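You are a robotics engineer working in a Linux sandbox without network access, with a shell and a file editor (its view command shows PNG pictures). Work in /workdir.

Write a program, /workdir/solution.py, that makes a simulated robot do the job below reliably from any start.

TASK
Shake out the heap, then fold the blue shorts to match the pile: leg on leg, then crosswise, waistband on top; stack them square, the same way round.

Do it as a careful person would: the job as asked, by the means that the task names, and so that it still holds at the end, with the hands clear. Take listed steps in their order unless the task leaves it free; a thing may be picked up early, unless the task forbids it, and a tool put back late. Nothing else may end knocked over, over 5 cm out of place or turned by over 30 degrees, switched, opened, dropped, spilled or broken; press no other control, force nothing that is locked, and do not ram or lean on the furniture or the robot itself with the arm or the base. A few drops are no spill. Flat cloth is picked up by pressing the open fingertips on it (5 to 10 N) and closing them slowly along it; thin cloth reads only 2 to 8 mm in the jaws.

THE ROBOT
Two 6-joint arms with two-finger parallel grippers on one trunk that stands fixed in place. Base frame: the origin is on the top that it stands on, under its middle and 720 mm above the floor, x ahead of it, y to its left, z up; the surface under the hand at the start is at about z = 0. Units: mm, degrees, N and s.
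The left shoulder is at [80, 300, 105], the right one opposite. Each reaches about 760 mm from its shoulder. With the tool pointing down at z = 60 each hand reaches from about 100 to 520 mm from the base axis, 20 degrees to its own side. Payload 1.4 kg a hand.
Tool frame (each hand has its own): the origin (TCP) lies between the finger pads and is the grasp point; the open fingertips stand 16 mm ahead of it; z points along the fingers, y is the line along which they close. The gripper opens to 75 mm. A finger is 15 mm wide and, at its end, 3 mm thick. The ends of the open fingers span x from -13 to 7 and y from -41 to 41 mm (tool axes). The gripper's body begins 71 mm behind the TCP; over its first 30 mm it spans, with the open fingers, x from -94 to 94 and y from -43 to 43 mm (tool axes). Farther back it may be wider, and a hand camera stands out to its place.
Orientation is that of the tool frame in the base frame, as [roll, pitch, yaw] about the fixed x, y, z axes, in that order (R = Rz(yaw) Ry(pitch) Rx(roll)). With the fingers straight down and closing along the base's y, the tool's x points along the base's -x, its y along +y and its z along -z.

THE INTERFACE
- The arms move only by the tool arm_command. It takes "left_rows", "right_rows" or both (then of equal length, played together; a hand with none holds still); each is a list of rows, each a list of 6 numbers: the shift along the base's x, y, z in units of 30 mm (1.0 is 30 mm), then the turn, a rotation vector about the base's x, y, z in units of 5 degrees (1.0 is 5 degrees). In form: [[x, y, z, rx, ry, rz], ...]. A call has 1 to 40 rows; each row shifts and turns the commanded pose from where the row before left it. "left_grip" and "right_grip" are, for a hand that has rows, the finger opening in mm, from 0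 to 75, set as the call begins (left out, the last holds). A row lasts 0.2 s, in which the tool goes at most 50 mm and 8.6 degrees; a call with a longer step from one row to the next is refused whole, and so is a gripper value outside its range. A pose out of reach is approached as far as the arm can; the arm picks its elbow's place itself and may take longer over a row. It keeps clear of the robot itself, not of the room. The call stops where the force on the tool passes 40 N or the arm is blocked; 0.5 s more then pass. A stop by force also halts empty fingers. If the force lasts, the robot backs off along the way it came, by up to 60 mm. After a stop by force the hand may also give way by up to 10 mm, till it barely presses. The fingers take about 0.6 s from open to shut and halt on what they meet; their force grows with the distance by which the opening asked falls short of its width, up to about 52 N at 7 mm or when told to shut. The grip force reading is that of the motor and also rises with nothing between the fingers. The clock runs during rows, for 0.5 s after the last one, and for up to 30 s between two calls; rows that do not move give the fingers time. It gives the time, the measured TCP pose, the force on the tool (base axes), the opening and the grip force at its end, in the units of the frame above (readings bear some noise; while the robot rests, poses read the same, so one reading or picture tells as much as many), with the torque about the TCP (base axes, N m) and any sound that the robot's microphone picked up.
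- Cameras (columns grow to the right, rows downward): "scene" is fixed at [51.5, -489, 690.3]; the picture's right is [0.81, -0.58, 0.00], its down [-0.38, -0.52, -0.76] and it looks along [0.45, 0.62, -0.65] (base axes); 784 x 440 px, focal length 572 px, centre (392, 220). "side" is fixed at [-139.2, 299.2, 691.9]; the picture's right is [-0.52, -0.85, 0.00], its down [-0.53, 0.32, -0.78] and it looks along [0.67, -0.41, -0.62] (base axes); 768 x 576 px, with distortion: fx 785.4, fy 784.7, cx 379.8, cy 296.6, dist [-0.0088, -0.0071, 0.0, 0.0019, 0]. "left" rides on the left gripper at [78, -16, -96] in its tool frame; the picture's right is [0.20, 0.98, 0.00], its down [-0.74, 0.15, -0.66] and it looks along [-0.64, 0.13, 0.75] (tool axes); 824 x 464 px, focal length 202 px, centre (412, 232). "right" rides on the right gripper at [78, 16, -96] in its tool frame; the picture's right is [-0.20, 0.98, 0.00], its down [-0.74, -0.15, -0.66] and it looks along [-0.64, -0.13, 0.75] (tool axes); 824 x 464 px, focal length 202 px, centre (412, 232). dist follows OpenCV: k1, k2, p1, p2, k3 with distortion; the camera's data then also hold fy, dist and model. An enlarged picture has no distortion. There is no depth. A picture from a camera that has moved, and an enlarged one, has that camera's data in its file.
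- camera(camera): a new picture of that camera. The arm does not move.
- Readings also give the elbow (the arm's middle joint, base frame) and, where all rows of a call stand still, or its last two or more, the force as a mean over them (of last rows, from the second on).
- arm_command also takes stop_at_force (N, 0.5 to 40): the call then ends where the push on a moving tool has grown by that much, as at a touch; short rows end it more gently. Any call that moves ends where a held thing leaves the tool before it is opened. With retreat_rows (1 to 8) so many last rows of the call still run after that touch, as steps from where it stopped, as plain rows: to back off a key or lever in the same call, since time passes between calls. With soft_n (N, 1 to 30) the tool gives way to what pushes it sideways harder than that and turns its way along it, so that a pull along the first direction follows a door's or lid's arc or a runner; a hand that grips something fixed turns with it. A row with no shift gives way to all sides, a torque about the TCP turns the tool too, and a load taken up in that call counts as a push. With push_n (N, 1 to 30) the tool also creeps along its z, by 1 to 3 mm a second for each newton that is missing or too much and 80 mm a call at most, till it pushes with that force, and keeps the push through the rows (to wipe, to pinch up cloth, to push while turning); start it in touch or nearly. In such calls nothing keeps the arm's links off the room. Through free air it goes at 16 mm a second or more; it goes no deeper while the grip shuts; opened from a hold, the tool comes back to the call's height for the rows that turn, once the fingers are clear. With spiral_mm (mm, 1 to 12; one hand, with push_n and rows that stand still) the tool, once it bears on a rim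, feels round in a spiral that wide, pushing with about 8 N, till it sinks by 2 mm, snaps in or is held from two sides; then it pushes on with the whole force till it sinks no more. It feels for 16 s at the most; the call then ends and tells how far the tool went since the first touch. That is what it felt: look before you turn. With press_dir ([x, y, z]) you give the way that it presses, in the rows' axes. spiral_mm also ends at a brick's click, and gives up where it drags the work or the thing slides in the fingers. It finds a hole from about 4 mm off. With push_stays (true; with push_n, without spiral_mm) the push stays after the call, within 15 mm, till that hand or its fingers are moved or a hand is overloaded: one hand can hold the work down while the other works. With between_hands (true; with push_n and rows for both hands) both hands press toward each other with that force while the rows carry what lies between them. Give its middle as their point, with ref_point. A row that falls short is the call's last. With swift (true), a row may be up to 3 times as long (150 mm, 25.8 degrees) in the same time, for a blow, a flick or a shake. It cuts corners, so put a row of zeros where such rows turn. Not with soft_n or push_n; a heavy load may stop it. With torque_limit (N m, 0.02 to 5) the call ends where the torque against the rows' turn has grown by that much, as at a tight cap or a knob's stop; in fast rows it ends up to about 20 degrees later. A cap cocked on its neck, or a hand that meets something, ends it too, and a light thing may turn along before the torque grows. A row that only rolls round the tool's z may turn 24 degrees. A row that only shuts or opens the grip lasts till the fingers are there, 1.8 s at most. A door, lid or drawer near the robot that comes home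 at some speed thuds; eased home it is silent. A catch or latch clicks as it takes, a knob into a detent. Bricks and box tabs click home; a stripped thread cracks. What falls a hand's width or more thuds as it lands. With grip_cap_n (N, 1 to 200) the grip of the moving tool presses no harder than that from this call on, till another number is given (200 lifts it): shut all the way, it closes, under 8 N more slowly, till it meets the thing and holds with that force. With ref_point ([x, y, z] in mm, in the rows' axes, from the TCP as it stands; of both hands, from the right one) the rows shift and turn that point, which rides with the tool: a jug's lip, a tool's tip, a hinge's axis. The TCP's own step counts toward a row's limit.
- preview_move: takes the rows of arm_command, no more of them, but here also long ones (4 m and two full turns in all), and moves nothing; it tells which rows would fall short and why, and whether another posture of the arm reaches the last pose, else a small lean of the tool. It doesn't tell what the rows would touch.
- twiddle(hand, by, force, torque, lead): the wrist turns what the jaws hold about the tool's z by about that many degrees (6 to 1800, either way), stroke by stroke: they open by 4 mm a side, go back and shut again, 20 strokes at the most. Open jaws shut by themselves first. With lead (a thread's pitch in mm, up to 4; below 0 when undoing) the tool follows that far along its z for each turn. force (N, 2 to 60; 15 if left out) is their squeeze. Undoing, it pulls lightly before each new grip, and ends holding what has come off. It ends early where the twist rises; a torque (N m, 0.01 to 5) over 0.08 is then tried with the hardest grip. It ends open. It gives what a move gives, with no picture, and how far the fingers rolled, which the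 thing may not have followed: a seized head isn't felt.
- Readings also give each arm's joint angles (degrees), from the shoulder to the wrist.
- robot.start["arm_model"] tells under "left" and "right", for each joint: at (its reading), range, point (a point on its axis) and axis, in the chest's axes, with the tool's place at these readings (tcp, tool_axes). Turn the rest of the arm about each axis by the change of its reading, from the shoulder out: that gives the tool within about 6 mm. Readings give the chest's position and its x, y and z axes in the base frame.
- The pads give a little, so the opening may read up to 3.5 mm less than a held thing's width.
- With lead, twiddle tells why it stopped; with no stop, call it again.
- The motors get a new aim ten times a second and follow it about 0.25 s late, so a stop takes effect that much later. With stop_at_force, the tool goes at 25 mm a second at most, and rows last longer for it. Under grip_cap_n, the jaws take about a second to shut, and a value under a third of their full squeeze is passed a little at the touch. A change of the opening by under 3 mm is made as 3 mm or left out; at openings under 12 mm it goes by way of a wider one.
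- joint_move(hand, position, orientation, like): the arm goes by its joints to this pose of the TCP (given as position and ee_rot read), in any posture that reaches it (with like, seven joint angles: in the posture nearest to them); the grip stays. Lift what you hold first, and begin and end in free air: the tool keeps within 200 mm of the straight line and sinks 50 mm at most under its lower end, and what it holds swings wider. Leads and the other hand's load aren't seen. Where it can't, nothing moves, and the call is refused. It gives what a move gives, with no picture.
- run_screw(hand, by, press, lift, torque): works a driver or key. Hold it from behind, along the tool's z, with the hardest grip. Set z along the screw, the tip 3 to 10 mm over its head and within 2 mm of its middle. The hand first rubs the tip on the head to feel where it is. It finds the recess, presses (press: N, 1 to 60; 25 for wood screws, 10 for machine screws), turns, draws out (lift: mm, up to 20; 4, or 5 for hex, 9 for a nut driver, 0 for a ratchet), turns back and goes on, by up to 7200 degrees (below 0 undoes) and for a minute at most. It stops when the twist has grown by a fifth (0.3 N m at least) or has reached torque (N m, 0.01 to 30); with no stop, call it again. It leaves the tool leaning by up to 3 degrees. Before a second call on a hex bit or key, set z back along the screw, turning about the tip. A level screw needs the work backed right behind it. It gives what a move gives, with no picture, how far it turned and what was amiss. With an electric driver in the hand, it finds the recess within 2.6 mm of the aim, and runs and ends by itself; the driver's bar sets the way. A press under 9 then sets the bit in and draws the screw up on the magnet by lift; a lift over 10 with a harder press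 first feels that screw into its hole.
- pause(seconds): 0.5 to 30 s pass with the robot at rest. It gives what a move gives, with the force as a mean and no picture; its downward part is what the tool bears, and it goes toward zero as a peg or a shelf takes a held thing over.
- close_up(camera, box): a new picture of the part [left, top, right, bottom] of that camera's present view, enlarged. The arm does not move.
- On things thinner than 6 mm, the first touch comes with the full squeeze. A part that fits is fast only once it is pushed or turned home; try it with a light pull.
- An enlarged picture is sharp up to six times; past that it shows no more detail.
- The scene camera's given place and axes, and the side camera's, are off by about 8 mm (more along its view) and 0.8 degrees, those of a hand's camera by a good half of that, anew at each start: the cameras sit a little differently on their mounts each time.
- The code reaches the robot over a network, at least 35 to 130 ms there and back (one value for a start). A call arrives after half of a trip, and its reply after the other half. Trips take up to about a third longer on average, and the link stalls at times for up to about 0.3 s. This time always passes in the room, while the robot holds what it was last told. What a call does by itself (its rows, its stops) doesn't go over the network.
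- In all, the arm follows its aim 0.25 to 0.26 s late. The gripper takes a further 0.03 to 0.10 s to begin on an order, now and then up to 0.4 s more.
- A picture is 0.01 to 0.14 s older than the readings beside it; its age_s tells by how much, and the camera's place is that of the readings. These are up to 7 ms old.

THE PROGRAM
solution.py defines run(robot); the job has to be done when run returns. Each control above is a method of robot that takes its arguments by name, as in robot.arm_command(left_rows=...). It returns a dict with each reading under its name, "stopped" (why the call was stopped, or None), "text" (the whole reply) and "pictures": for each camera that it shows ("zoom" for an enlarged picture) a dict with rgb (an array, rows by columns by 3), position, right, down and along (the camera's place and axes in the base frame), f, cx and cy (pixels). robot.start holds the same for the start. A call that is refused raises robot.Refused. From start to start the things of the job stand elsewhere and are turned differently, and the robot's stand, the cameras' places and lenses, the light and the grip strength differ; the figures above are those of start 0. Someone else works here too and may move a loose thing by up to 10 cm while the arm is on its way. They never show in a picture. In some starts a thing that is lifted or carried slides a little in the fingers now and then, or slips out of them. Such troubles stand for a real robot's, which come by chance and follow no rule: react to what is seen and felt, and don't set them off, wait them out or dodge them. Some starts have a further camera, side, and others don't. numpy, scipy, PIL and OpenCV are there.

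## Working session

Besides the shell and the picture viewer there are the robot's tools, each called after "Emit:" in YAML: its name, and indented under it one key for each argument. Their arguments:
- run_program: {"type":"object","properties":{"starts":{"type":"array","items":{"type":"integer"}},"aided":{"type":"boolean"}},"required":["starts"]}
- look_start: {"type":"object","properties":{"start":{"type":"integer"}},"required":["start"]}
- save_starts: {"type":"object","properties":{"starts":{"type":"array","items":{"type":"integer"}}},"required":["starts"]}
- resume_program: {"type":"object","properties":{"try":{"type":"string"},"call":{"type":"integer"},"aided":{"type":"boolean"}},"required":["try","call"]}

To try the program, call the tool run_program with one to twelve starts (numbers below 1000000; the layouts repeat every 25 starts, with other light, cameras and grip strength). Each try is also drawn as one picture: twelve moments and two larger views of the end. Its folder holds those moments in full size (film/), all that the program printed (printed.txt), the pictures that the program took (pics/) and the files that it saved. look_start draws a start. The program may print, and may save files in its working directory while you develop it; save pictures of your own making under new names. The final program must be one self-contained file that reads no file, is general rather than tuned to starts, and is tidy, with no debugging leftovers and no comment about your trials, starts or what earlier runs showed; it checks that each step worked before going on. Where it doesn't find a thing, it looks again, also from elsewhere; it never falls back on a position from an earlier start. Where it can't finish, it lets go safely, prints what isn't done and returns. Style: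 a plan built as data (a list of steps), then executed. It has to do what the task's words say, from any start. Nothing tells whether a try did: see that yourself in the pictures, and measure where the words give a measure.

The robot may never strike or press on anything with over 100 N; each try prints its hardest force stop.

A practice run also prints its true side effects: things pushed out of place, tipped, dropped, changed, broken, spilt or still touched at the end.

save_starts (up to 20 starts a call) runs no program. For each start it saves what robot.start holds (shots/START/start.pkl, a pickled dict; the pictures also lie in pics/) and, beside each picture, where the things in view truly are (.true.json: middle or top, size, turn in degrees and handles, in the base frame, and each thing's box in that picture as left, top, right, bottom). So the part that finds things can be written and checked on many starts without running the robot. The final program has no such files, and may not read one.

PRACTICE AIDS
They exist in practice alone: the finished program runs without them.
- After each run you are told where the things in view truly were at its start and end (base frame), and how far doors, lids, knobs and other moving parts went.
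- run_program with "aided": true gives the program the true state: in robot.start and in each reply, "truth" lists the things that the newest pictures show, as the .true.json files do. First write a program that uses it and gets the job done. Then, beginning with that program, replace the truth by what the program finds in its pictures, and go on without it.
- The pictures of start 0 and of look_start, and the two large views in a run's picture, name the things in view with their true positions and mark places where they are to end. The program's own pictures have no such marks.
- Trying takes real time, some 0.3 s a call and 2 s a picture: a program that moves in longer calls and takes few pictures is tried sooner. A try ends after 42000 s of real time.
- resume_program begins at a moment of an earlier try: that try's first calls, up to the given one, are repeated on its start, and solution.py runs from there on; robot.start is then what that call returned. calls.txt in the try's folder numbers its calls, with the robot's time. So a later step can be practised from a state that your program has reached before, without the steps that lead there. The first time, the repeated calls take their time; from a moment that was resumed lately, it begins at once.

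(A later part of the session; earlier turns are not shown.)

View /workdir/view/a.jpg

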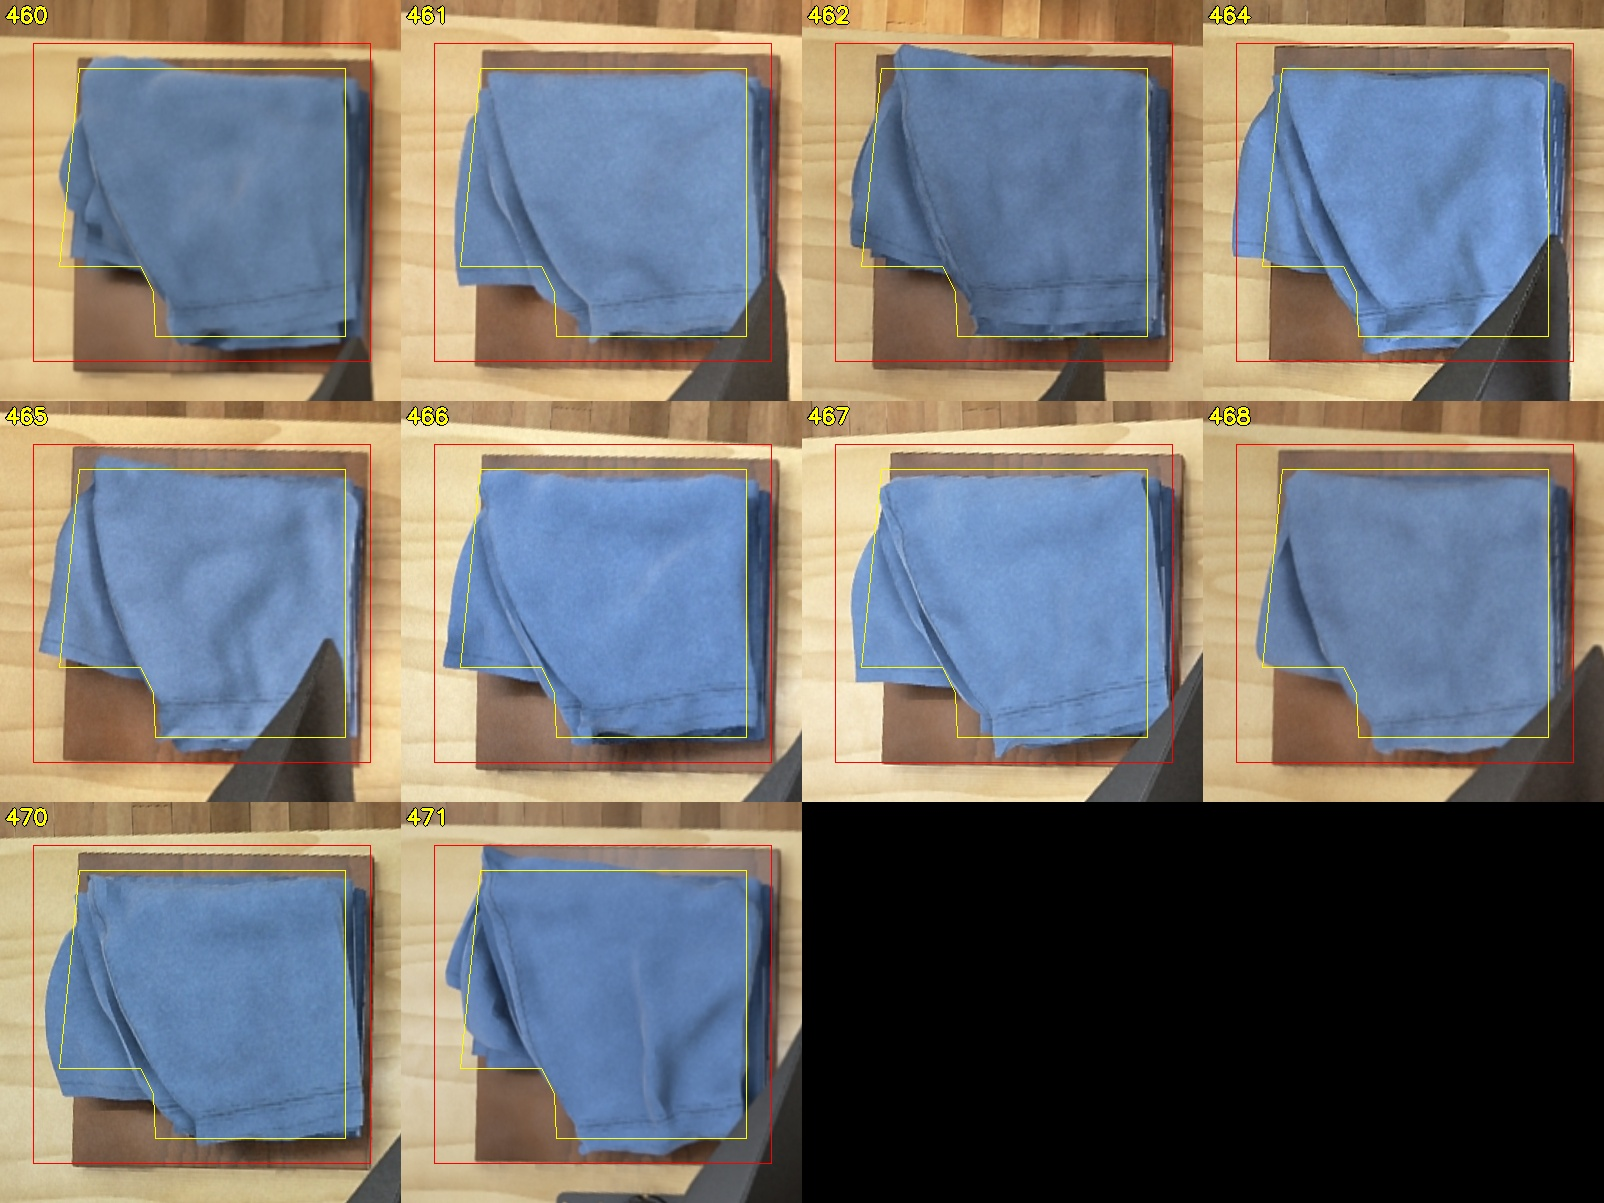

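```bash
cd /workdir; cat runs/057_start469/printed.txt | head -80; cat dev/uz.py; cat dev/um.py; cat src/h_job.py
```

```text
Could not spread the shorts by their waistband: a leg lies doubled over.
Could not fold leg on leg: the legs do not lie on each other.
Could not spread the shorts by their waistband: the hands held only a part of the waistband.
Could not spread the shorts by their waistband: the hands held only a part of the waistband.
Could not spread the shorts by their waistband: the hands held only a part of the waistband.
Could not spread the shorts by their waistband: the hands held only a part of the waistband.
Could not spread the shorts by their waistband: the hands held only a part of the waistband.
Could not spread the shorts by their waistband: the hands held only a part of the waistband.
Could not spread the shorts by their waistband: the hands held only a part of the waistband.
Could not spread the shorts by their waistband: the arms were stopped (stopped in row 4 (left hand): the held thing left the tool; the commanded pose is now the measured one).
Could not spread the shorts by their waistband: the hands held only a part of the waistband.
Not done: spread the shorts by their waistband; lay the legs side by side; fold leg on leg; see where the pile is; fold crosswise onto the pile; lay the waistband on the pile's; lay the legs' side on the pile's; smooth the shorts; have the stack square.
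# uz.py RUN cols width starts : calibrated top views of every look (both cameras merged) of unaided tries
import sys; sys.path.insert(0,'/workdir/dev')
from um import *
run,cols,w=sys.argv[1:4]; ims=[]
for a in sys.argv[4:]:
    s,_,last=a.partition(':'); u=U(run,int(s)); Z=[i for i,f in enumerate(u.F) if 'zoom' in f][::2]
    for i in Z[-int(last or 99):]:
        P=[]
        for k in (0,1):
            p=u.pic(u.F[i-2+k]); z=Picture(u.data(u.F[i+k]),p.h,p.q,p.home); z.place,z.axes,z.wood_blue=p.place,p.axes,p.wood_blue; P.append(z)
        g=Grid((400,np.clip(u.pile.place(MIDDLE)[1]+410,-40,175)),(300,360),1.5); A=[p.sample(g.raised(3)) for p in P]
        wt=np.array([ok*(1+(p.sort(g.raised(3))!=0))/(300+norm(g.points-p.place[:2])) for p,(c,ok) in zip(P,A)])
        ims.append(label(show(g,np.choose(wt.argmax(0)[...,None],[c for c,ok in A])*(wt.max(0)>0)[...,None]),s+' '+u.F[i].split('/')[-1][:3]))
sheet(ims,int(cols),int(w))
# um.py RUN [starts] : measures the end of unaided tries against the pile as their own survey saw it
import os; os.environ['OMP_NUM_THREADS']='1'; os.environ['OPENBLAS_NUM_THREADS']='1'
import sys,glob,json; sys.path.insert(0,'/workdir/dev')
from data import *; from sheet import sheet
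from scipy.optimize import least_squares
class U:
    def __init__(s,run,start):
        s.d=f'/workdir/runs/{run}_start{start}'; st=pickle.load(open(f'/workdir/shots/{start}/start.pkl','rb')); s.start=start
        s.home=(np.delete(np.array([st[n+'_joint angles'] for n in HANDS]),2,axis=1)-ZEROS)*SENSES
        s.mount=[Picture(st['pictures'][n],h,s.home,s.home).mount for h,n in enumerate(HANDS)]
        s.F=sorted((f for f in glob.glob(s.d+'/pics/*.png') if int(f.split('/')[-1].split('_')[0])>0),key=lambda f:int(f.split('/')[-1].split('_')[0]))
        s.H=[f for f in s.F if 'zoom' not in f]; z=s.F.index(next(f for f in s.F if 'zoom' in f)); ref=s.F[z-6:z]
        P=[s.raw(f) for f in ref]; seats=np.pad([mount_error(P[h::2]) for h in (0,1)],[(0,0),(6,3)]); rng=np.random.default_rng(0)
        for a in range(6):
            s.E=seats+rng.normal(0,0.6*LASTING,(2,12))*(a>0); s.marks=[Landmarks(p.corrected(s.E[p.h].copy())) for p in P]; s.E+=true_up(s.marks,lasting=LASTING)
            if np.mean([p.agreement for p in P])>0.57: break
        s.P=P; s.pile=fit(View(Grid((250,-100),(500,700),3.),P,40),FOLDED)[0]
    def data(s,f): d=json.load(open(f[:-3]+'json')); d['rgb']=cv2.imread(f)[...,::-1]; return d
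    def raw(s,f):
        d=s.data(f); h=int('right' in f.split('/')[-1]); A=np.array([d['right'],d['down'],d['along']]).T; m=s.mount[h]
        def r(x): t,a,_=skeleton(np.array([x,x])); return np.r_[t[h]+a[h]@m[0]-d['position'],200*(a[h]@m[1]-A).ravel()]
        x=min((least_squares(r,L[h]) for L in LOOKS),key=lambda o:o.cost+1e-3*abs(o.x).sum()).x
        q=min(LOOKS,key=lambda L:abs(L[h]-x).max()).copy(); q[h]=x; return Picture(d,h,q,s.home)
    def pic(s,f): p=s.raw(f); p.corrected(s.E[p.h].copy()); true_up([Landmarks(p)],s.marks,coarsest=7); return p
def top(u,p,t,z=52):
    g=Grid(u.pile.place(MIDDLE),200,1.,u.pile.angle); im=show(g,p.sample(g.raised(z))[0]); poly(im,g,u.pile.place(FOLDED)); poly(im,g,u.pile.place([[-25,-25],[293,-25],[293,312],[-25,312]]),(0,0,255)); return label(im,t)
def f(a):
    u=U(*a); P=[u.pic(f) for f in u.H[-3:]]
    try: c=u.pile.local(View(Grid(u.pile.place(MIDDLE),230,2.,u.pile.angle),P,50).points); e=np.r_[c.min(0),c.max(0)].round()
    except Trouble: e=np.zeros(4)
    return top(u,P[-1],str(a[1])),f'{a[1]} near,right,far,left {e} size {e[2:]-e[:2]} pile {u.pile.place(MIDDLE).round()}'
if __name__=='__main__':
    from multiprocessing import Pool
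    run=sys.argv[1]; S=[int(s) for s in sys.argv[2:]] or sorted(int(d.split('start')[1]) for d in glob.glob(f'runs/{run}_*'))
    with Pool(2) as p: O=p.map(f,[(run,s) for s in S],1)
    print(*[o[1] for o in O],sep='\n'); sheet([o[0] for o in O],4,401)
# ---------------------------------------------------------------------------- the job

FOLD = 255.0        # from the waistband's edge to the crosswise fold
PILE_SEEN = np.array([-2, -6, 273, 286])  # the pile's edges as they show at the stack's height
SHORT = WAIST - 62  # with less between the hands than this, an end of the waistband is loose
# Ways, as (x, z), to lay hanging shorts down: stretched out, or with a pleat to keep the hems near.
STRETCHED = [(330, 190), (250, 70), (190, 14)]
PLEATED = [(360, 335), (275, 320), (285, 280), (380, 195), (255, 105), (180, 62), (178, 14)]


class Job:
    """The steps of the job. Each ends with a look at the shorts, to see that it worked."""

    def __init__(self, robot):
        self.arms = Arms(robot)
        self.eyes = Eyes(robot, self.arms)
        self.hands = Hands(self.arms, self.eyes)
        self.pile = self.pile_view = None  # the frame of the pile's top shorts, and a view of them
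        self.desk = self.grid = None       # the frame and the cells of the place beside the pile
        self.barred = self.view = None     # the cells that the pile covers; the shorts as last seen
        self.waist_near = False            # whether they lie with their waistband toward the robot
        self.taut = WAIST                  # their span between the hands when they last hung
        self.loose = 0                     # the hand beyond which some waistband then hung
        self.inboard = False               # whether it was meant to, so as to fall open
        self.caught = False                # whether a leg lies over that end of it
        self.join = 0.0                    # how far to the left their legs should meet
        self.leg = 165.0                   # how wide each leg has to lie
        self.fold = None                   # where their fold was held, in the pile's frame

    def find_pile(self, pictures):
        grid = Grid((250, -100), (500, 700), 3.0)
        shorts = self.view is not None and grown(filled(grid, self.view.outline), 5)
        view = View(grid, pictures, 40, shorts)
        pile, overlap = fit(view, FOLDED)
        log("pile", pile, overlap)
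        if overlap < 0.8:
            raise Trouble("the pile is not in view")
        self.pile, self.pile_view = pile, view
        self.arms.planner.bumps[2:] = [(pile.place(MIDDLE), 180, 45)]

    def survey(self):
        pictures = self.eyes.survey()
        self.find_pile(pictures)
        self.desk = Frame(np.array([0, np.clip(self.pile.place(MIDDLE)[1] + 410, -40, 175)]), 0)
        self.grid = Grid(self.desk.place([400, 0]), (340, 360), 2.0)
        self.barred = grown(filled(self.grid, self.pile.place(FOLDED)), 14)
        self.see(pictures[-2:])

    def see(self, pictures):
        line = View(self.grid, pictures, barred=self.barred).outline
        box = np.array([at(point, z) for point in line[::5] for z in (0, 40)])
        self.view = View(self.grid, [self.eyes.enlarged(p, box) for p in pictures],
                         barred=self.barred)

    def look(self):
        try:
            self.see(self.eyes.look(LOOKS[0]))
        except Trouble:
            self.see(self.eyes.look(LOOKS[1]))

    def hang(self, span, shakes):
        """Holds the shorts up, draws them taut and shakes them; gives the span that it took."""
        hands, y = self.hands, self.desk.origin[1]
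        hands.carry([hands.both([330, self.arms.tips()[:, 1].mean(), 300],
                                (hands.span() + span) / 2), hands.both([400, y, 560], span)], 60)
        while hands.span() > span - 25 and span < 560:
            span += 40
            hands.carry([hands.both([400, y, 560], span)])
        hands.shake(hands.both([400, y, 560], span), shakes, (50, 0, -90))
        self.taut = hands.span()
        log("span", round(span), round(self.taut))
        return span

    def lay(self, way, aslant=0):
        """Lays the hanging shorts along a way, moving to the right by twice aslant as they land."""
        y = self.desk.origin[1]
        self.hands.carry([
            self.hands.both([x, y + aslant * np.interp(z, (14, 190, 470), (-1, 1, 0)), z],
                            self.taut + 12) for x, z in [(620, 470), (480, 380), *way]], 45)

    def lay_end_out(self):
        """Lays the shorts down so that the waistband's loose end trails out to the side."""
        side = 1 - 2 * self.loose
        self.lay(STRETCHED, 45 * side)
        self.hands.carry([moved({self.loose: self.arms.aim(self.loose)}, [0, -60 * side, 0])])
        self.hands.release()
        self.waist_near = True
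        self.look()

    def lay_down(self):
        """Lays down what a hand still holds, with the held place toward the robot."""
        hands, tips = self.hands, self.arms.tips()
        hands.held = {h: place for h, place in hands.held.items() if self.arms.width(h) > 0.8}
        if any(tips[h, 2] > 90 for h in hands.held):
            self.waist_near = False
            y = self.desk.origin[1] + sum(120 * (2 * h - 1) for h in hands.held)
            span = hands.span() if len(hands.held) == 2 else 300
            hands.twist = {0: -130, 1: -50}
            top = hands.both([380, y, 620], span)
            hands.carry([hands.both(at(tips.mean(0), max(300, tips[0, 2])), span), top], 50)
            hands.shake(top, 2, (50, 0, -90))
            way = [(600, 500), (480, 400), *PLEATED[:4], (230, 50), (195, 14)]
            hands.carry([hands.both([x, y, z], span) for x, z in way], 45)
        hands.release()

    def let_go(self, troubles):
        """Frees the hands, as gently as it can; tells whether it could."""
        for way in (self.lay_down, self.hands.lower, self.hands.release, self.hands.release):
            try:
                way()
                return True
            except troubles as trouble:
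                print(f"Could not put the shorts down: {trouble}.")
        return False

    def withdraw(self, troubles):
        try:
            self.arms.travel(LOOKS[0])
        except troubles as trouble:
            print(f"Could not take the hands away: {trouble}.")

    def look_again(self):
        if self.view is not None and not np.allclose(self.arms.q, LOOKS[0]):
            self.look()

    def make_room(self):
        """Draws a heap that lies against the left arm's foot away from it."""
        corner, (pleat, _) = heap_holds(self.view)
        if norm(pleat - BASES[0, :2]) < 150:
            self.hands.pinch(self.view, {1: from_outside(*corner, 18, 50)}, lift=12)
            self.hands.carry([moved({1: self.arms.aim(1)}, [70, -100, 0])], 30)
            self.hands.release()
            self.look()

    def shake_out(self):
        hands = self.hands
        corner, (pleat, forth) = heap_holds(self.view)
        self.draw("heap", [corner[0], pleat])  # log
        hands.pinch(self.view, {0: from_outside(pleat, forth, 12, 38)}, lift=9)
        aside = self.arms.aim(0).point + at(40 * along(heading(forth) - 50), 0)
        hands.carry([{0: replace(self.arms.aim(0), point=aside, lean=(0, -0.4))}], 30)
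        hands.pinch(self.view, {1: from_outside(*corner, 18, 50)})
        # The pleat is held double: turned like this, its loose end points away from the shorts.
        hands.twist = {0: -135, 1: np.clip(wrap(self.arms.aim(1).yaw), -60, 60) - 90}
        self.hang(290, 3)
        self.loose = 0
        self.lay_end_out()

    def toss(self):
        """Takes the shorts up by a corner, best one at the waistband, and lays them down afresh."""
        hands, seams = self.hands, self.view.outline[waistband(self.view)]

        def rank(tip):
            return norm(seams - tip).min() if len(seams) > 15 else -norm(tip - hands.last)

        for tip, outward in sorted(self.view.corners(), key=lambda corner: rank(corner[0])):
            h = int(self.desk.local(tip)[1] < 0)
            pinches = {h: from_outside(tip, outward, 18, 50)}
            if hands.stance(pinches, 0)[0] < 60:
                hands.pinch(self.view, pinches)
                above = at(self.desk.place([380, 150 - 300 * h]), 200)
                hands.carry([{h: replace(self.arms.aim(h), point=above)}])
                self.lay_down()
                self.look()
                return

    def beside_loose_end(self, tips):
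        """Where to hold the waistband so that a covered or bunched end falls open, if it is so."""
        end, other = tips[self.loose], tips[1 - self.loose]
        width, way = norm(end - other), unit(end - other)
        seams = self.view.outline[waistband(self.view)]
        if self.caught:
            return end - 130 * way
        if len(seams) > 30 and norm(seams - end).min() > 60:
            return seams[norm(seams - other - 150 * way).argmin()]
        if width < self.taut + 5:
            return end - way * min(110, WAIST - width, width - 130)
        return None

    def spread(self):
        hands, beside = self.hands, None
        if self.waist_near:
            tips = waist_corners(self.view, self.desk)
            if self.caught or self.taut < SHORT and not self.inboard:
                beside = self.beside_loose_end(tips)
            if beside is not None:
                tips[self.loose] = beside
            ends = [(tip, -90) for tip in tips]
        else:
            ends = waistband_ends(self.view, hands.last)
        self.draw("first", [e[0] for e in ends])  # log
        hands.pinch(self.view, {
            h: Pinch(Frame(tip, way).place([8 - 16 * h, 10 + 6 * hands.misses[h]]), way, 40,
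                     least=1.9) for h, (tip, way) in enumerate(ends)})
        self.inboard, self.caught = beside is not None, False
        span = self.hang(hands.span() + 70, 3)
        if self.taut < SHORT:
            if not self.inboard:
                self.loose = int(self.arms.width(1) > self.arms.width(0))
            self.lay_end_out()
            raise Trouble("the hands held only a part of the waistband")
        self.lay(STRETCHED)
        self.peek()  # log
        self.hang(span, 2)
        self.lay(PLEATED)
        hands.release()
        self.waist_near, self.join = self.taut < WAIST + 15, 0.0
        self.look()
        if not self.waist_near:
            raise Trouble("the hands did not hold the waistband")
        lengths = leg_lengths(self.view, self.desk)
        log("lengths", np.round(lengths))
        if min(lengths) < max(262, max(lengths) - 90):
            self.loose, self.caught = int(np.argmin(lengths)), True
            raise Trouble("a leg lies over the waistband")
        log("legs", np.round(leg_widths(self.view, self.desk, self.join)))
        if min(leg_widths(self.view, self.desk, self.join)) < self.leg:
            self.leg -= 15  # a leg that keeps its turn here can still fall open in the next fold
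            raise Trouble("a leg lies doubled over")

    def pair_legs(self):
        """Lays the legs' inner corners so close together that one pinch takes both."""
        for most in (25, 27, 32, 40):
            left, right = self.desk.place(inner_hem_corners(self.view, self.desk, self.join))
            log("hems", left, right)
            if abs(left - right)[0] < 20 and norm(left - right) < most:
                return
            self.join = self.desk.local(right)[1]
            self.draw("pair", [left, right])  # log
            self.hands.pinch(self.view, {0: Pinch(left + [-16, 22], -75, 40)}, lift=20)
            self.hands.carry([moved({0: self.arms.aim(0)}, at(right - left + [0, 9], -8))])
            self.arms.settle([0], 4, 1)
            self.hands.release(30)
            self.look()
        raise Trouble("the legs do not stay side by side")

    def fold_lengthwise(self):
        hands = self.hands
        middle = waist_middle(self.view, *waist_corners(self.view, self.desk))
        left, right = self.desk.place(inner_hem_corners(self.view, self.desk, self.join))
        self.draw("MI", [middle, left, right])  # log
        hands.pinch(self.view, {
            0: Pinch(middle + [52, 0], 0, 60, 120, least=3.5),
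            1: Pinch((left + right) / 2 - [24, 0], heading(left - right + [0, 60]) - 90, 75, 70,
                     least=2.85)})
        self.waist_near = False
        tips, y, span = self.arms.tips(), self.desk.origin[1] + 25, 400
        top = hands.both([390, y, 390], span)
        hands.carry([hands.both([370, tips[:, 1].mean(), 200], hands.span() + 50,
                                heading(tips[0] - tips[1]) % 360 - 25),
                     hands.both([380, y, 330], span - 35, 120), top], 50)
        hands.shake(top, 2, (30, 0, -60))
        log("span", round(hands.span()))
        if self.arms.width(0) < 3.2:
            hands.held.pop(1)
            self.arms.wait(1, {1: 45})
            raise Trouble("a layer of the waistband slid out of the jaws")
        span = min(span, hands.span() + 12)
        # The table is known to reach as far out as the line of the pile's far side.
        depth = (FOLDED[1, 0] - self.pile.local(self.desk.origin)[0]) / along(self.pile.angle)[0]
        lane = Frame(self.desk.place([np.clip(depth - 235, 215, 250), -25]), 12)
        hands.carry([hands.both(at(lane.place([x, 0]), z), span, 102, (0.8, 0.1))
                     for x, z in [(390, 300), (390, 150), (90, 100), (0, 14)]], 45)
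        hands.release(25, [(-35, -7, 8)] * 2)
        self.look()
        self.draw("half")  # log
        log("overlap", fit(self.view, HALVED, [-78])[1])
        if fit(self.view, HALVED, [-78])[1] < 0.855:
            raise Trouble("the legs do not lie on each other")

    def check_pile(self):
        if bared(self.eyes.take(1), self.pile_view, self.pile.place(MIDDLE)) > 400:
            self.find_pile(self.eyes.look(LOOKS[2]) + self.eyes.look(LOOKS[1]))

    def take_both_legs(self, pinch):
        """Moves the left hand inward along the ridge while it has only one of the legs.

        Gives the number of pinches that this took, as each gathers some more cloth.
        """
        hands = self.hands
        for count, least in enumerate((4.5, 4.0, 3.5)):
            if count:
                spot = hands.held.pop(0)
                self.arms.wait(1, {0: 45})
                spot = spot + 22 * unit(hands.held[1] - spot)
                hands.pinch(self.view, {0: replace(pinch, point=spot, opening=45, drift=(0, 0))}, 8)
            log("thick", self.arms.width(0))
            if self.arms.width(0) >= least:
                return count
        raise Trouble("the jaws did not catch both legs")

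    def fold_onto_pile(self):
        hands, pile = self.hands, self.pile
        shorts = fit(self.view, HALVED, [-78])[0]
        line = shorts.local(self.view.outline)
        waist = np.median(line[(line[:, 0] < 100) & (abs(line[:, 1] - 90) < 60), 0])
        shorts.origin = shorts.place([waist, 0])
        cloth = shorts.local(self.view.points)
        # A ridge that an earlier pinch has left goes half to each side of the fold.
        fold = FOLD - np.clip((HALVED[:, 0].max() - cloth[:, 0].max()) / 2, 0, 25)
        across = cloth[abs(cloth[:, 0] - fold) < 10, 1]
        inner, outer, widest = across.min(), across.max(), cloth[:, 1].max()
        # A slant in the fold swings the hems outward, the more so the narrower the shorts lie.
        slant = np.clip(10 + 0.2 * (FOLDED[3, 1] - widest + inner), 6, 16)
        ends = shorts.place([[fold + slant, outer - 32], [fold - slant, inner + 38]])
        log("halved", round(shorts.angle), round(waist, 1), cloth.min(0), cloth.max(0))
        # The fingers on the waistband's side stand still, so that its layers stay together.
        pinches = {
            h: Pinch(ends[h], shorts.angle + 80, 75, roll, drift=-40 * along(shorts.angle - 10),
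                     least=least, either_way=False)
            for h, (roll, least) in enumerate([(-106, 1.5), (-144, 3.5)])}
        hands.pinch(self.view, pinches, lift=8)
        gathered = 10 * self.take_both_legs(pinches[0])
        grips = shorts.local(np.array([hands.held[0], hands.held[1]]))
        length, span = grips[:, 0].mean() - 7 + gathered, norm(grips[0] - grips[1]) - 5
        side, angle = 132 + grips[:, 1].mean() - (inner + widest) / 2, 87.8
        log("grips", grips.round().tolist(), round(span), round(hands.span()))
        log("across", round(inner), round(outer), round(slant), round(side))
        taut = span + 48  # slack between the hands would let the hems curl inward

        def over_pile(ahead, z, span=taut, lean=1.8):
            aims = hands.both(at(pile.place([ahead, side]), z), span, pile.angle + angle)
            aims[0].lean = lean * along(pile.angle + 28)
            return aims

        # Closer to its own foot than this, the right hand would twist the hanging cloth.
        first = next(s for s in range(2, 200, 5)
                     if norm(pile.place([s, grips[1, 1]]) - BASES[1, :2]) > 178)
        between = self.desk.place([300, -240])
        hands.carry([hands.both(at(ends.mean(0), 110), taut, shorts.angle + angle),
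                     hands.both(at(ends.mean(0), 340), taut, shorts.angle + angle + 10),
                     hands.both(at(between, length + 123), taut, pile.angle + 70),
                     over_pile(first + 15, length + 103)], 45)
        self.peek()  # log
        log("span", round(hands.span()), self.arms.q[0].round(), (self.arms.body(self.arms.q)[1][0] @ [-95, 0, 29]).round())
        way = [(first, length + 58), (first + 5, length - 2), (first + 75, length - 32),
               (length - 30, 105, taut, 0.3), (length, 66, span, 0)]
        hands.carry([over_pile(*stop) for stop in way], 30)
        self.arms.settle((0, 1), 3, 2)
        log("placed", first, pile.local(self.arms.tips()).round().tolist(), self.arms.tips()[:, 2].round())
        self.fold = pile.local(self.arms.tips())
        hands.release(30, [at(reach * along(pile.angle), 22) for reach in (0, 20)])
        self.view = None

    def see_stack(self):
        """A view of the stack; and how far its near, right, far and left edge have moved."""
        grid = Grid(self.pile.place(MIDDLE), 230, 2.0, self.pile.angle)
        view = View(grid, self.eyes.look(LOOKS[1]) + self.eyes.look(LOOKS[2], [1]), 50)
        cloth = self.pile.local(view.points)
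        self.note(view.pictures)  # log
        return view, np.r_[cloth.min(0), cloth.max(0)] - PILE_SEEN

    def straighten_waist(self):
        """Lifts the waistband back over the pile's if its end hangs over that."""
        hands, pile, view = self.hands, self.pile, self.see_stack()[0]
        cloth = pile.local(view.points)
        over = PILE_SEEN[1] - cloth[cloth[:, 0] < 110, 1].min()
        log("over", round(over))
        if over > 18:
            spot = pile.place([36, 90 - over])
            hands.pinch(view, {1: Pinch(spot, pile.angle, 36, least=3.0)}, 28)
            goal = pile.place(pile.local(hands.held[1]) + [-0.4 * over, over + 6])
            hands.carry([{1: replace(self.arms.aim(1), point=at(goal, z))} for z in (78, 56)], 15)
            self.arms.settle([1], 2, 2)
            log("set", pile.local(hands.held[1]).round(), pile.local(self.arms.tips()[1]).round(), self.arms.tips()[1, 2].round())
            hands.release(36)
            hands.pat(goal, 50)

    def straighten_legs(self):
        """Holds the waistband down and tugs the legs' side till it just covers the pile's."""
        hands, pile, spot = self.hands, self.pile, np.array([115, 245])
        waist, reach = pile.place([30, 90]), unit(pile.place(spot) - BASES[0, :2])
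        for _ in range(2):
            view, off = self.see_stack()
            lack = 16 - off[3]
            log("lack", round(lack))
            if not 10.5 < lack < 45:
                return
            hands.pinch(view, {0: Pinch(pile.place(spot), heading(reach), 36, lean=0.5 * reach),
                               1: Pinch(waist, heading(waist - BASES[1, :2]), 30, least=0)}, 18)
            log("took", (pile.local(hands.held[0]) - spot).round())
            spot = pile.local(hands.held[0]) + [0, 18]
            pulled = replace(self.arms.aim(0), point=at(pile.place(spot), 60), lean=0.5 * reach)
            hands.carry([{0: pulled}], 15)
            self.arms.settle([0], 2, 2)
            log("tugged", (pile.local(self.arms.tips()[0]) - spot).round(), self.arms.tips()[0, 2].round())
            hands.release(30)

    def smooth(self):
        """Pats down what is left standing up: the waistband's end, and both ends of the fold."""
        for place in ([22, self.fold[0, 1] - 65], *(self.fold + [8, 0])):
            self.hands.pat(self.pile.place(place), 50)

    def check_stack(self):
        off = self.see_stack()[1]
        log("edges", off.round())
        if abs(off).max() > 25:
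            raise Trouble(f"an edge of the shorts lies {abs(off).max():.0f} mm from the pile's")


# ---------------------------------------------------------------------------- the plan

@dataclass
class Step:
    name: str
    action: object
    back: int = 0   # how far to go back if it fails
    tries: int = 4
    spare: int = 1  # how many failures that leave the cloth lying may be made good on the spot
    remedy: object = None  # what to do first once it has failed thrice without taking the cloth up


PLAN = [
    Step("find the pile and the heap", Job.survey, tries=3),
    Step("make room round the heap", Job.make_room, back=-1),
    Step("shake out the heap", Job.shake_out, back=-1),
    Step("spread the shorts by their waistband", Job.spread, tries=10, remedy=Job.toss),
    Step("lay the legs side by side", Job.pair_legs, back=1, tries=3),
    Step("fold leg on leg", Job.fold_lengthwise, back=2, spare=0),
    Step("see where the pile is", Job.check_pile, tries=2),
    Step("fold crosswise onto the pile", Job.fold_onto_pile, back=4, tries=3),
    Step("lay the waistband on the pile's", Job.straighten_waist, back=-1),
    Step("lay the legs' side on the pile's", Job.straighten_legs, back=-1),
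    Step("smooth the shorts", Job.smooth, back=-1),
    Step("have the stack square", Job.check_stack, tries=1),
]
TIME_LIMIT = 1000  # s


def run(robot):
    # An outline that lacks the part that is sought in it gives a ValueError or an IndexError.
    carry_out(Job(robot), PLAN, (Trouble, robot.Refused, ValueError, IndexError))


def carry_out(job, plan, troubles):
    index, failed, stuck, failures = 0, False, 0, [0] * len(plan)
    while index < len(plan):
        step, lifts = plan[index], job.hands.lifts
        try:
            if failed:
                job.look_again()
            if stuck >= 3 and step.remedy:
                step.remedy(job)
            step.action(job)
            index, failed, stuck = index + 1, False, 0
        except troubles as trouble:
            print(f"Could not {step.name}: {trouble}.")
            log("TROUBLE", step.name, trouble)
            failed, failures[index] = True, failures[index] + 1
            spent = failures[index] >= step.tries or job.arms.reading["time_s"] > TIME_LIMIT
            free = job.let_go(troubles)
            if spent or not free:
                if free:
                    job.withdraw(troubles)
                print("Not done: " + "; ".join(step.name for step in plan[index:]) + ".")
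                return
            stuck = 0 if job.hands.lifts > lifts else stuck + 1
            if not stuck or failures[index] > step.spare:
                index -= step.back
    print("The shorts lie folded on the pile.")
```

```bash
cd /workdir; python3 dev/uz.py 057 4 400 469
```

```text
(no output)
```

View /workdir/view/a.jpg

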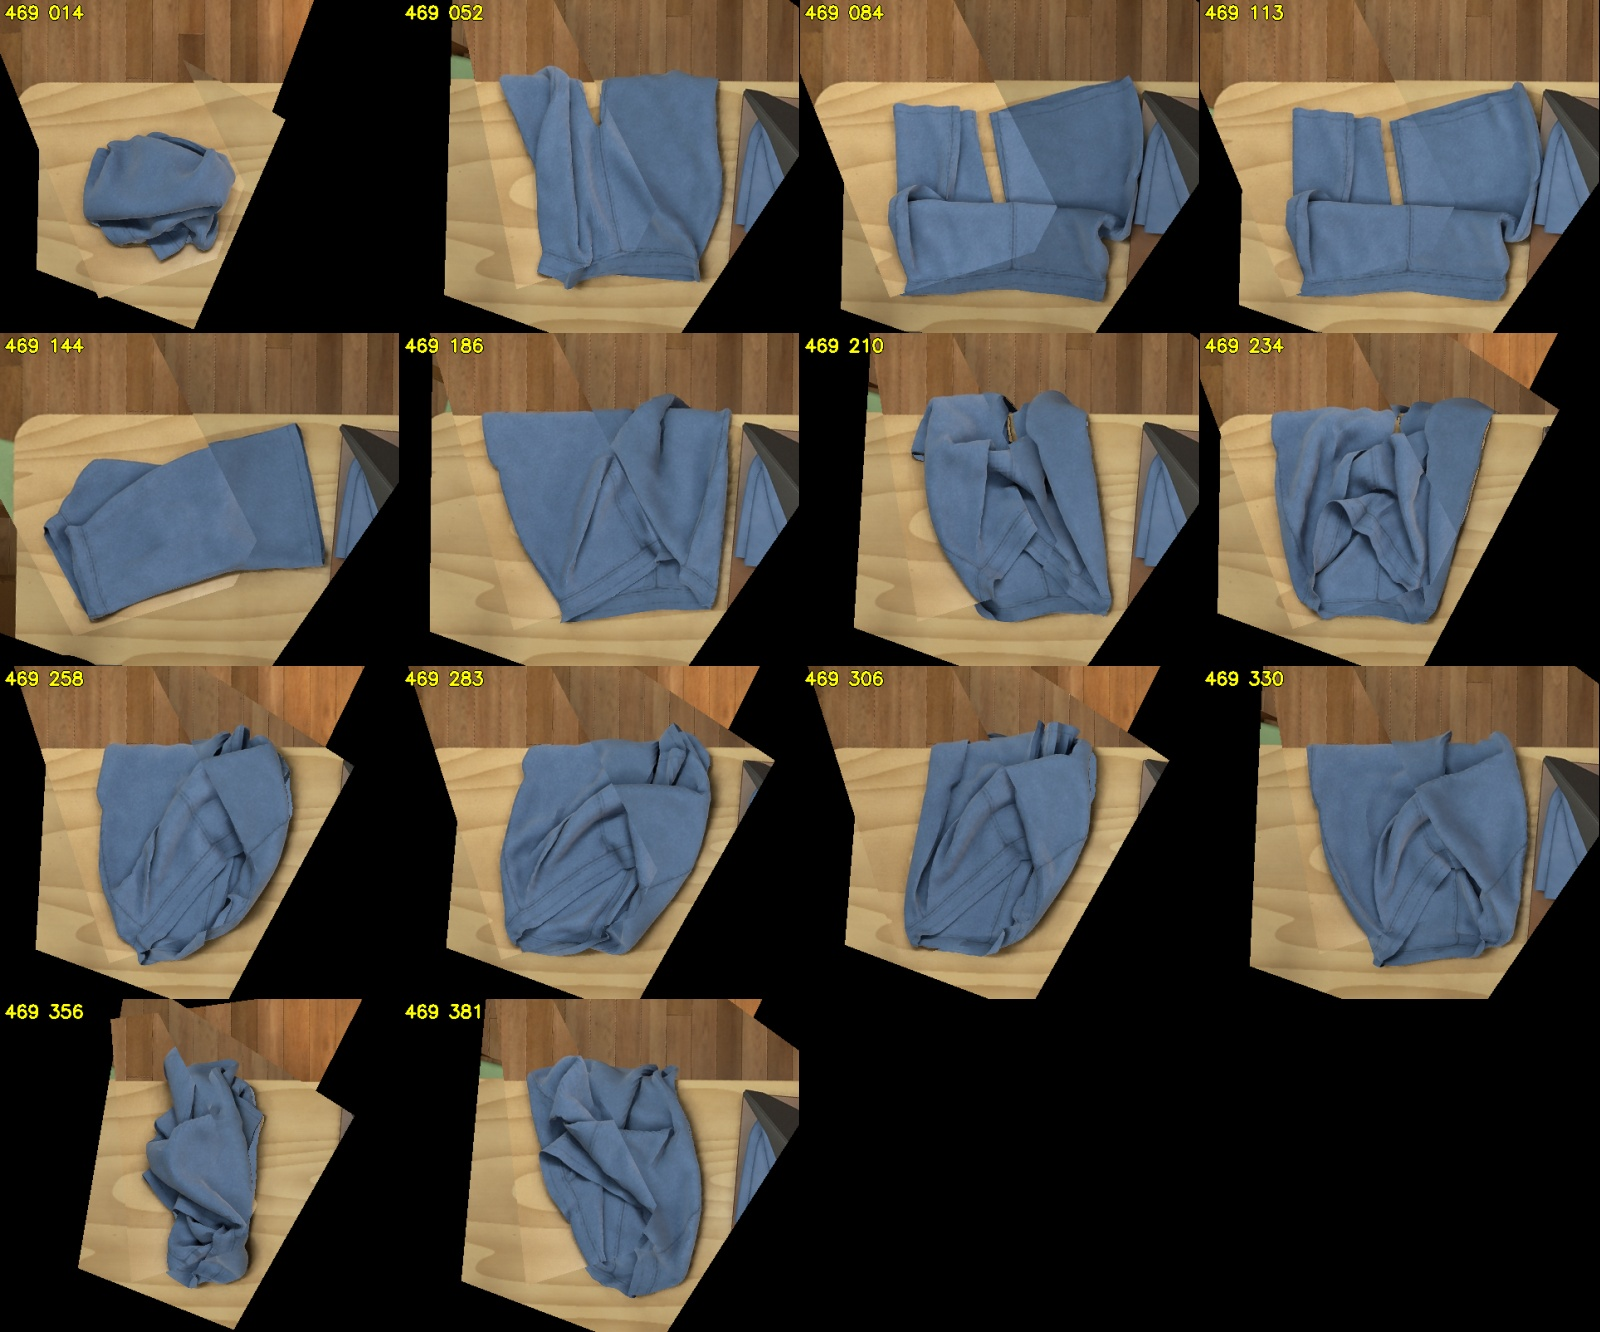

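```bash
cd /workdir; python3 dev/uz.py 057 4 400 460:2 461:2 462:2 464:2 465:2 467:2 470:2 471:2
```

```text
(no output)
```

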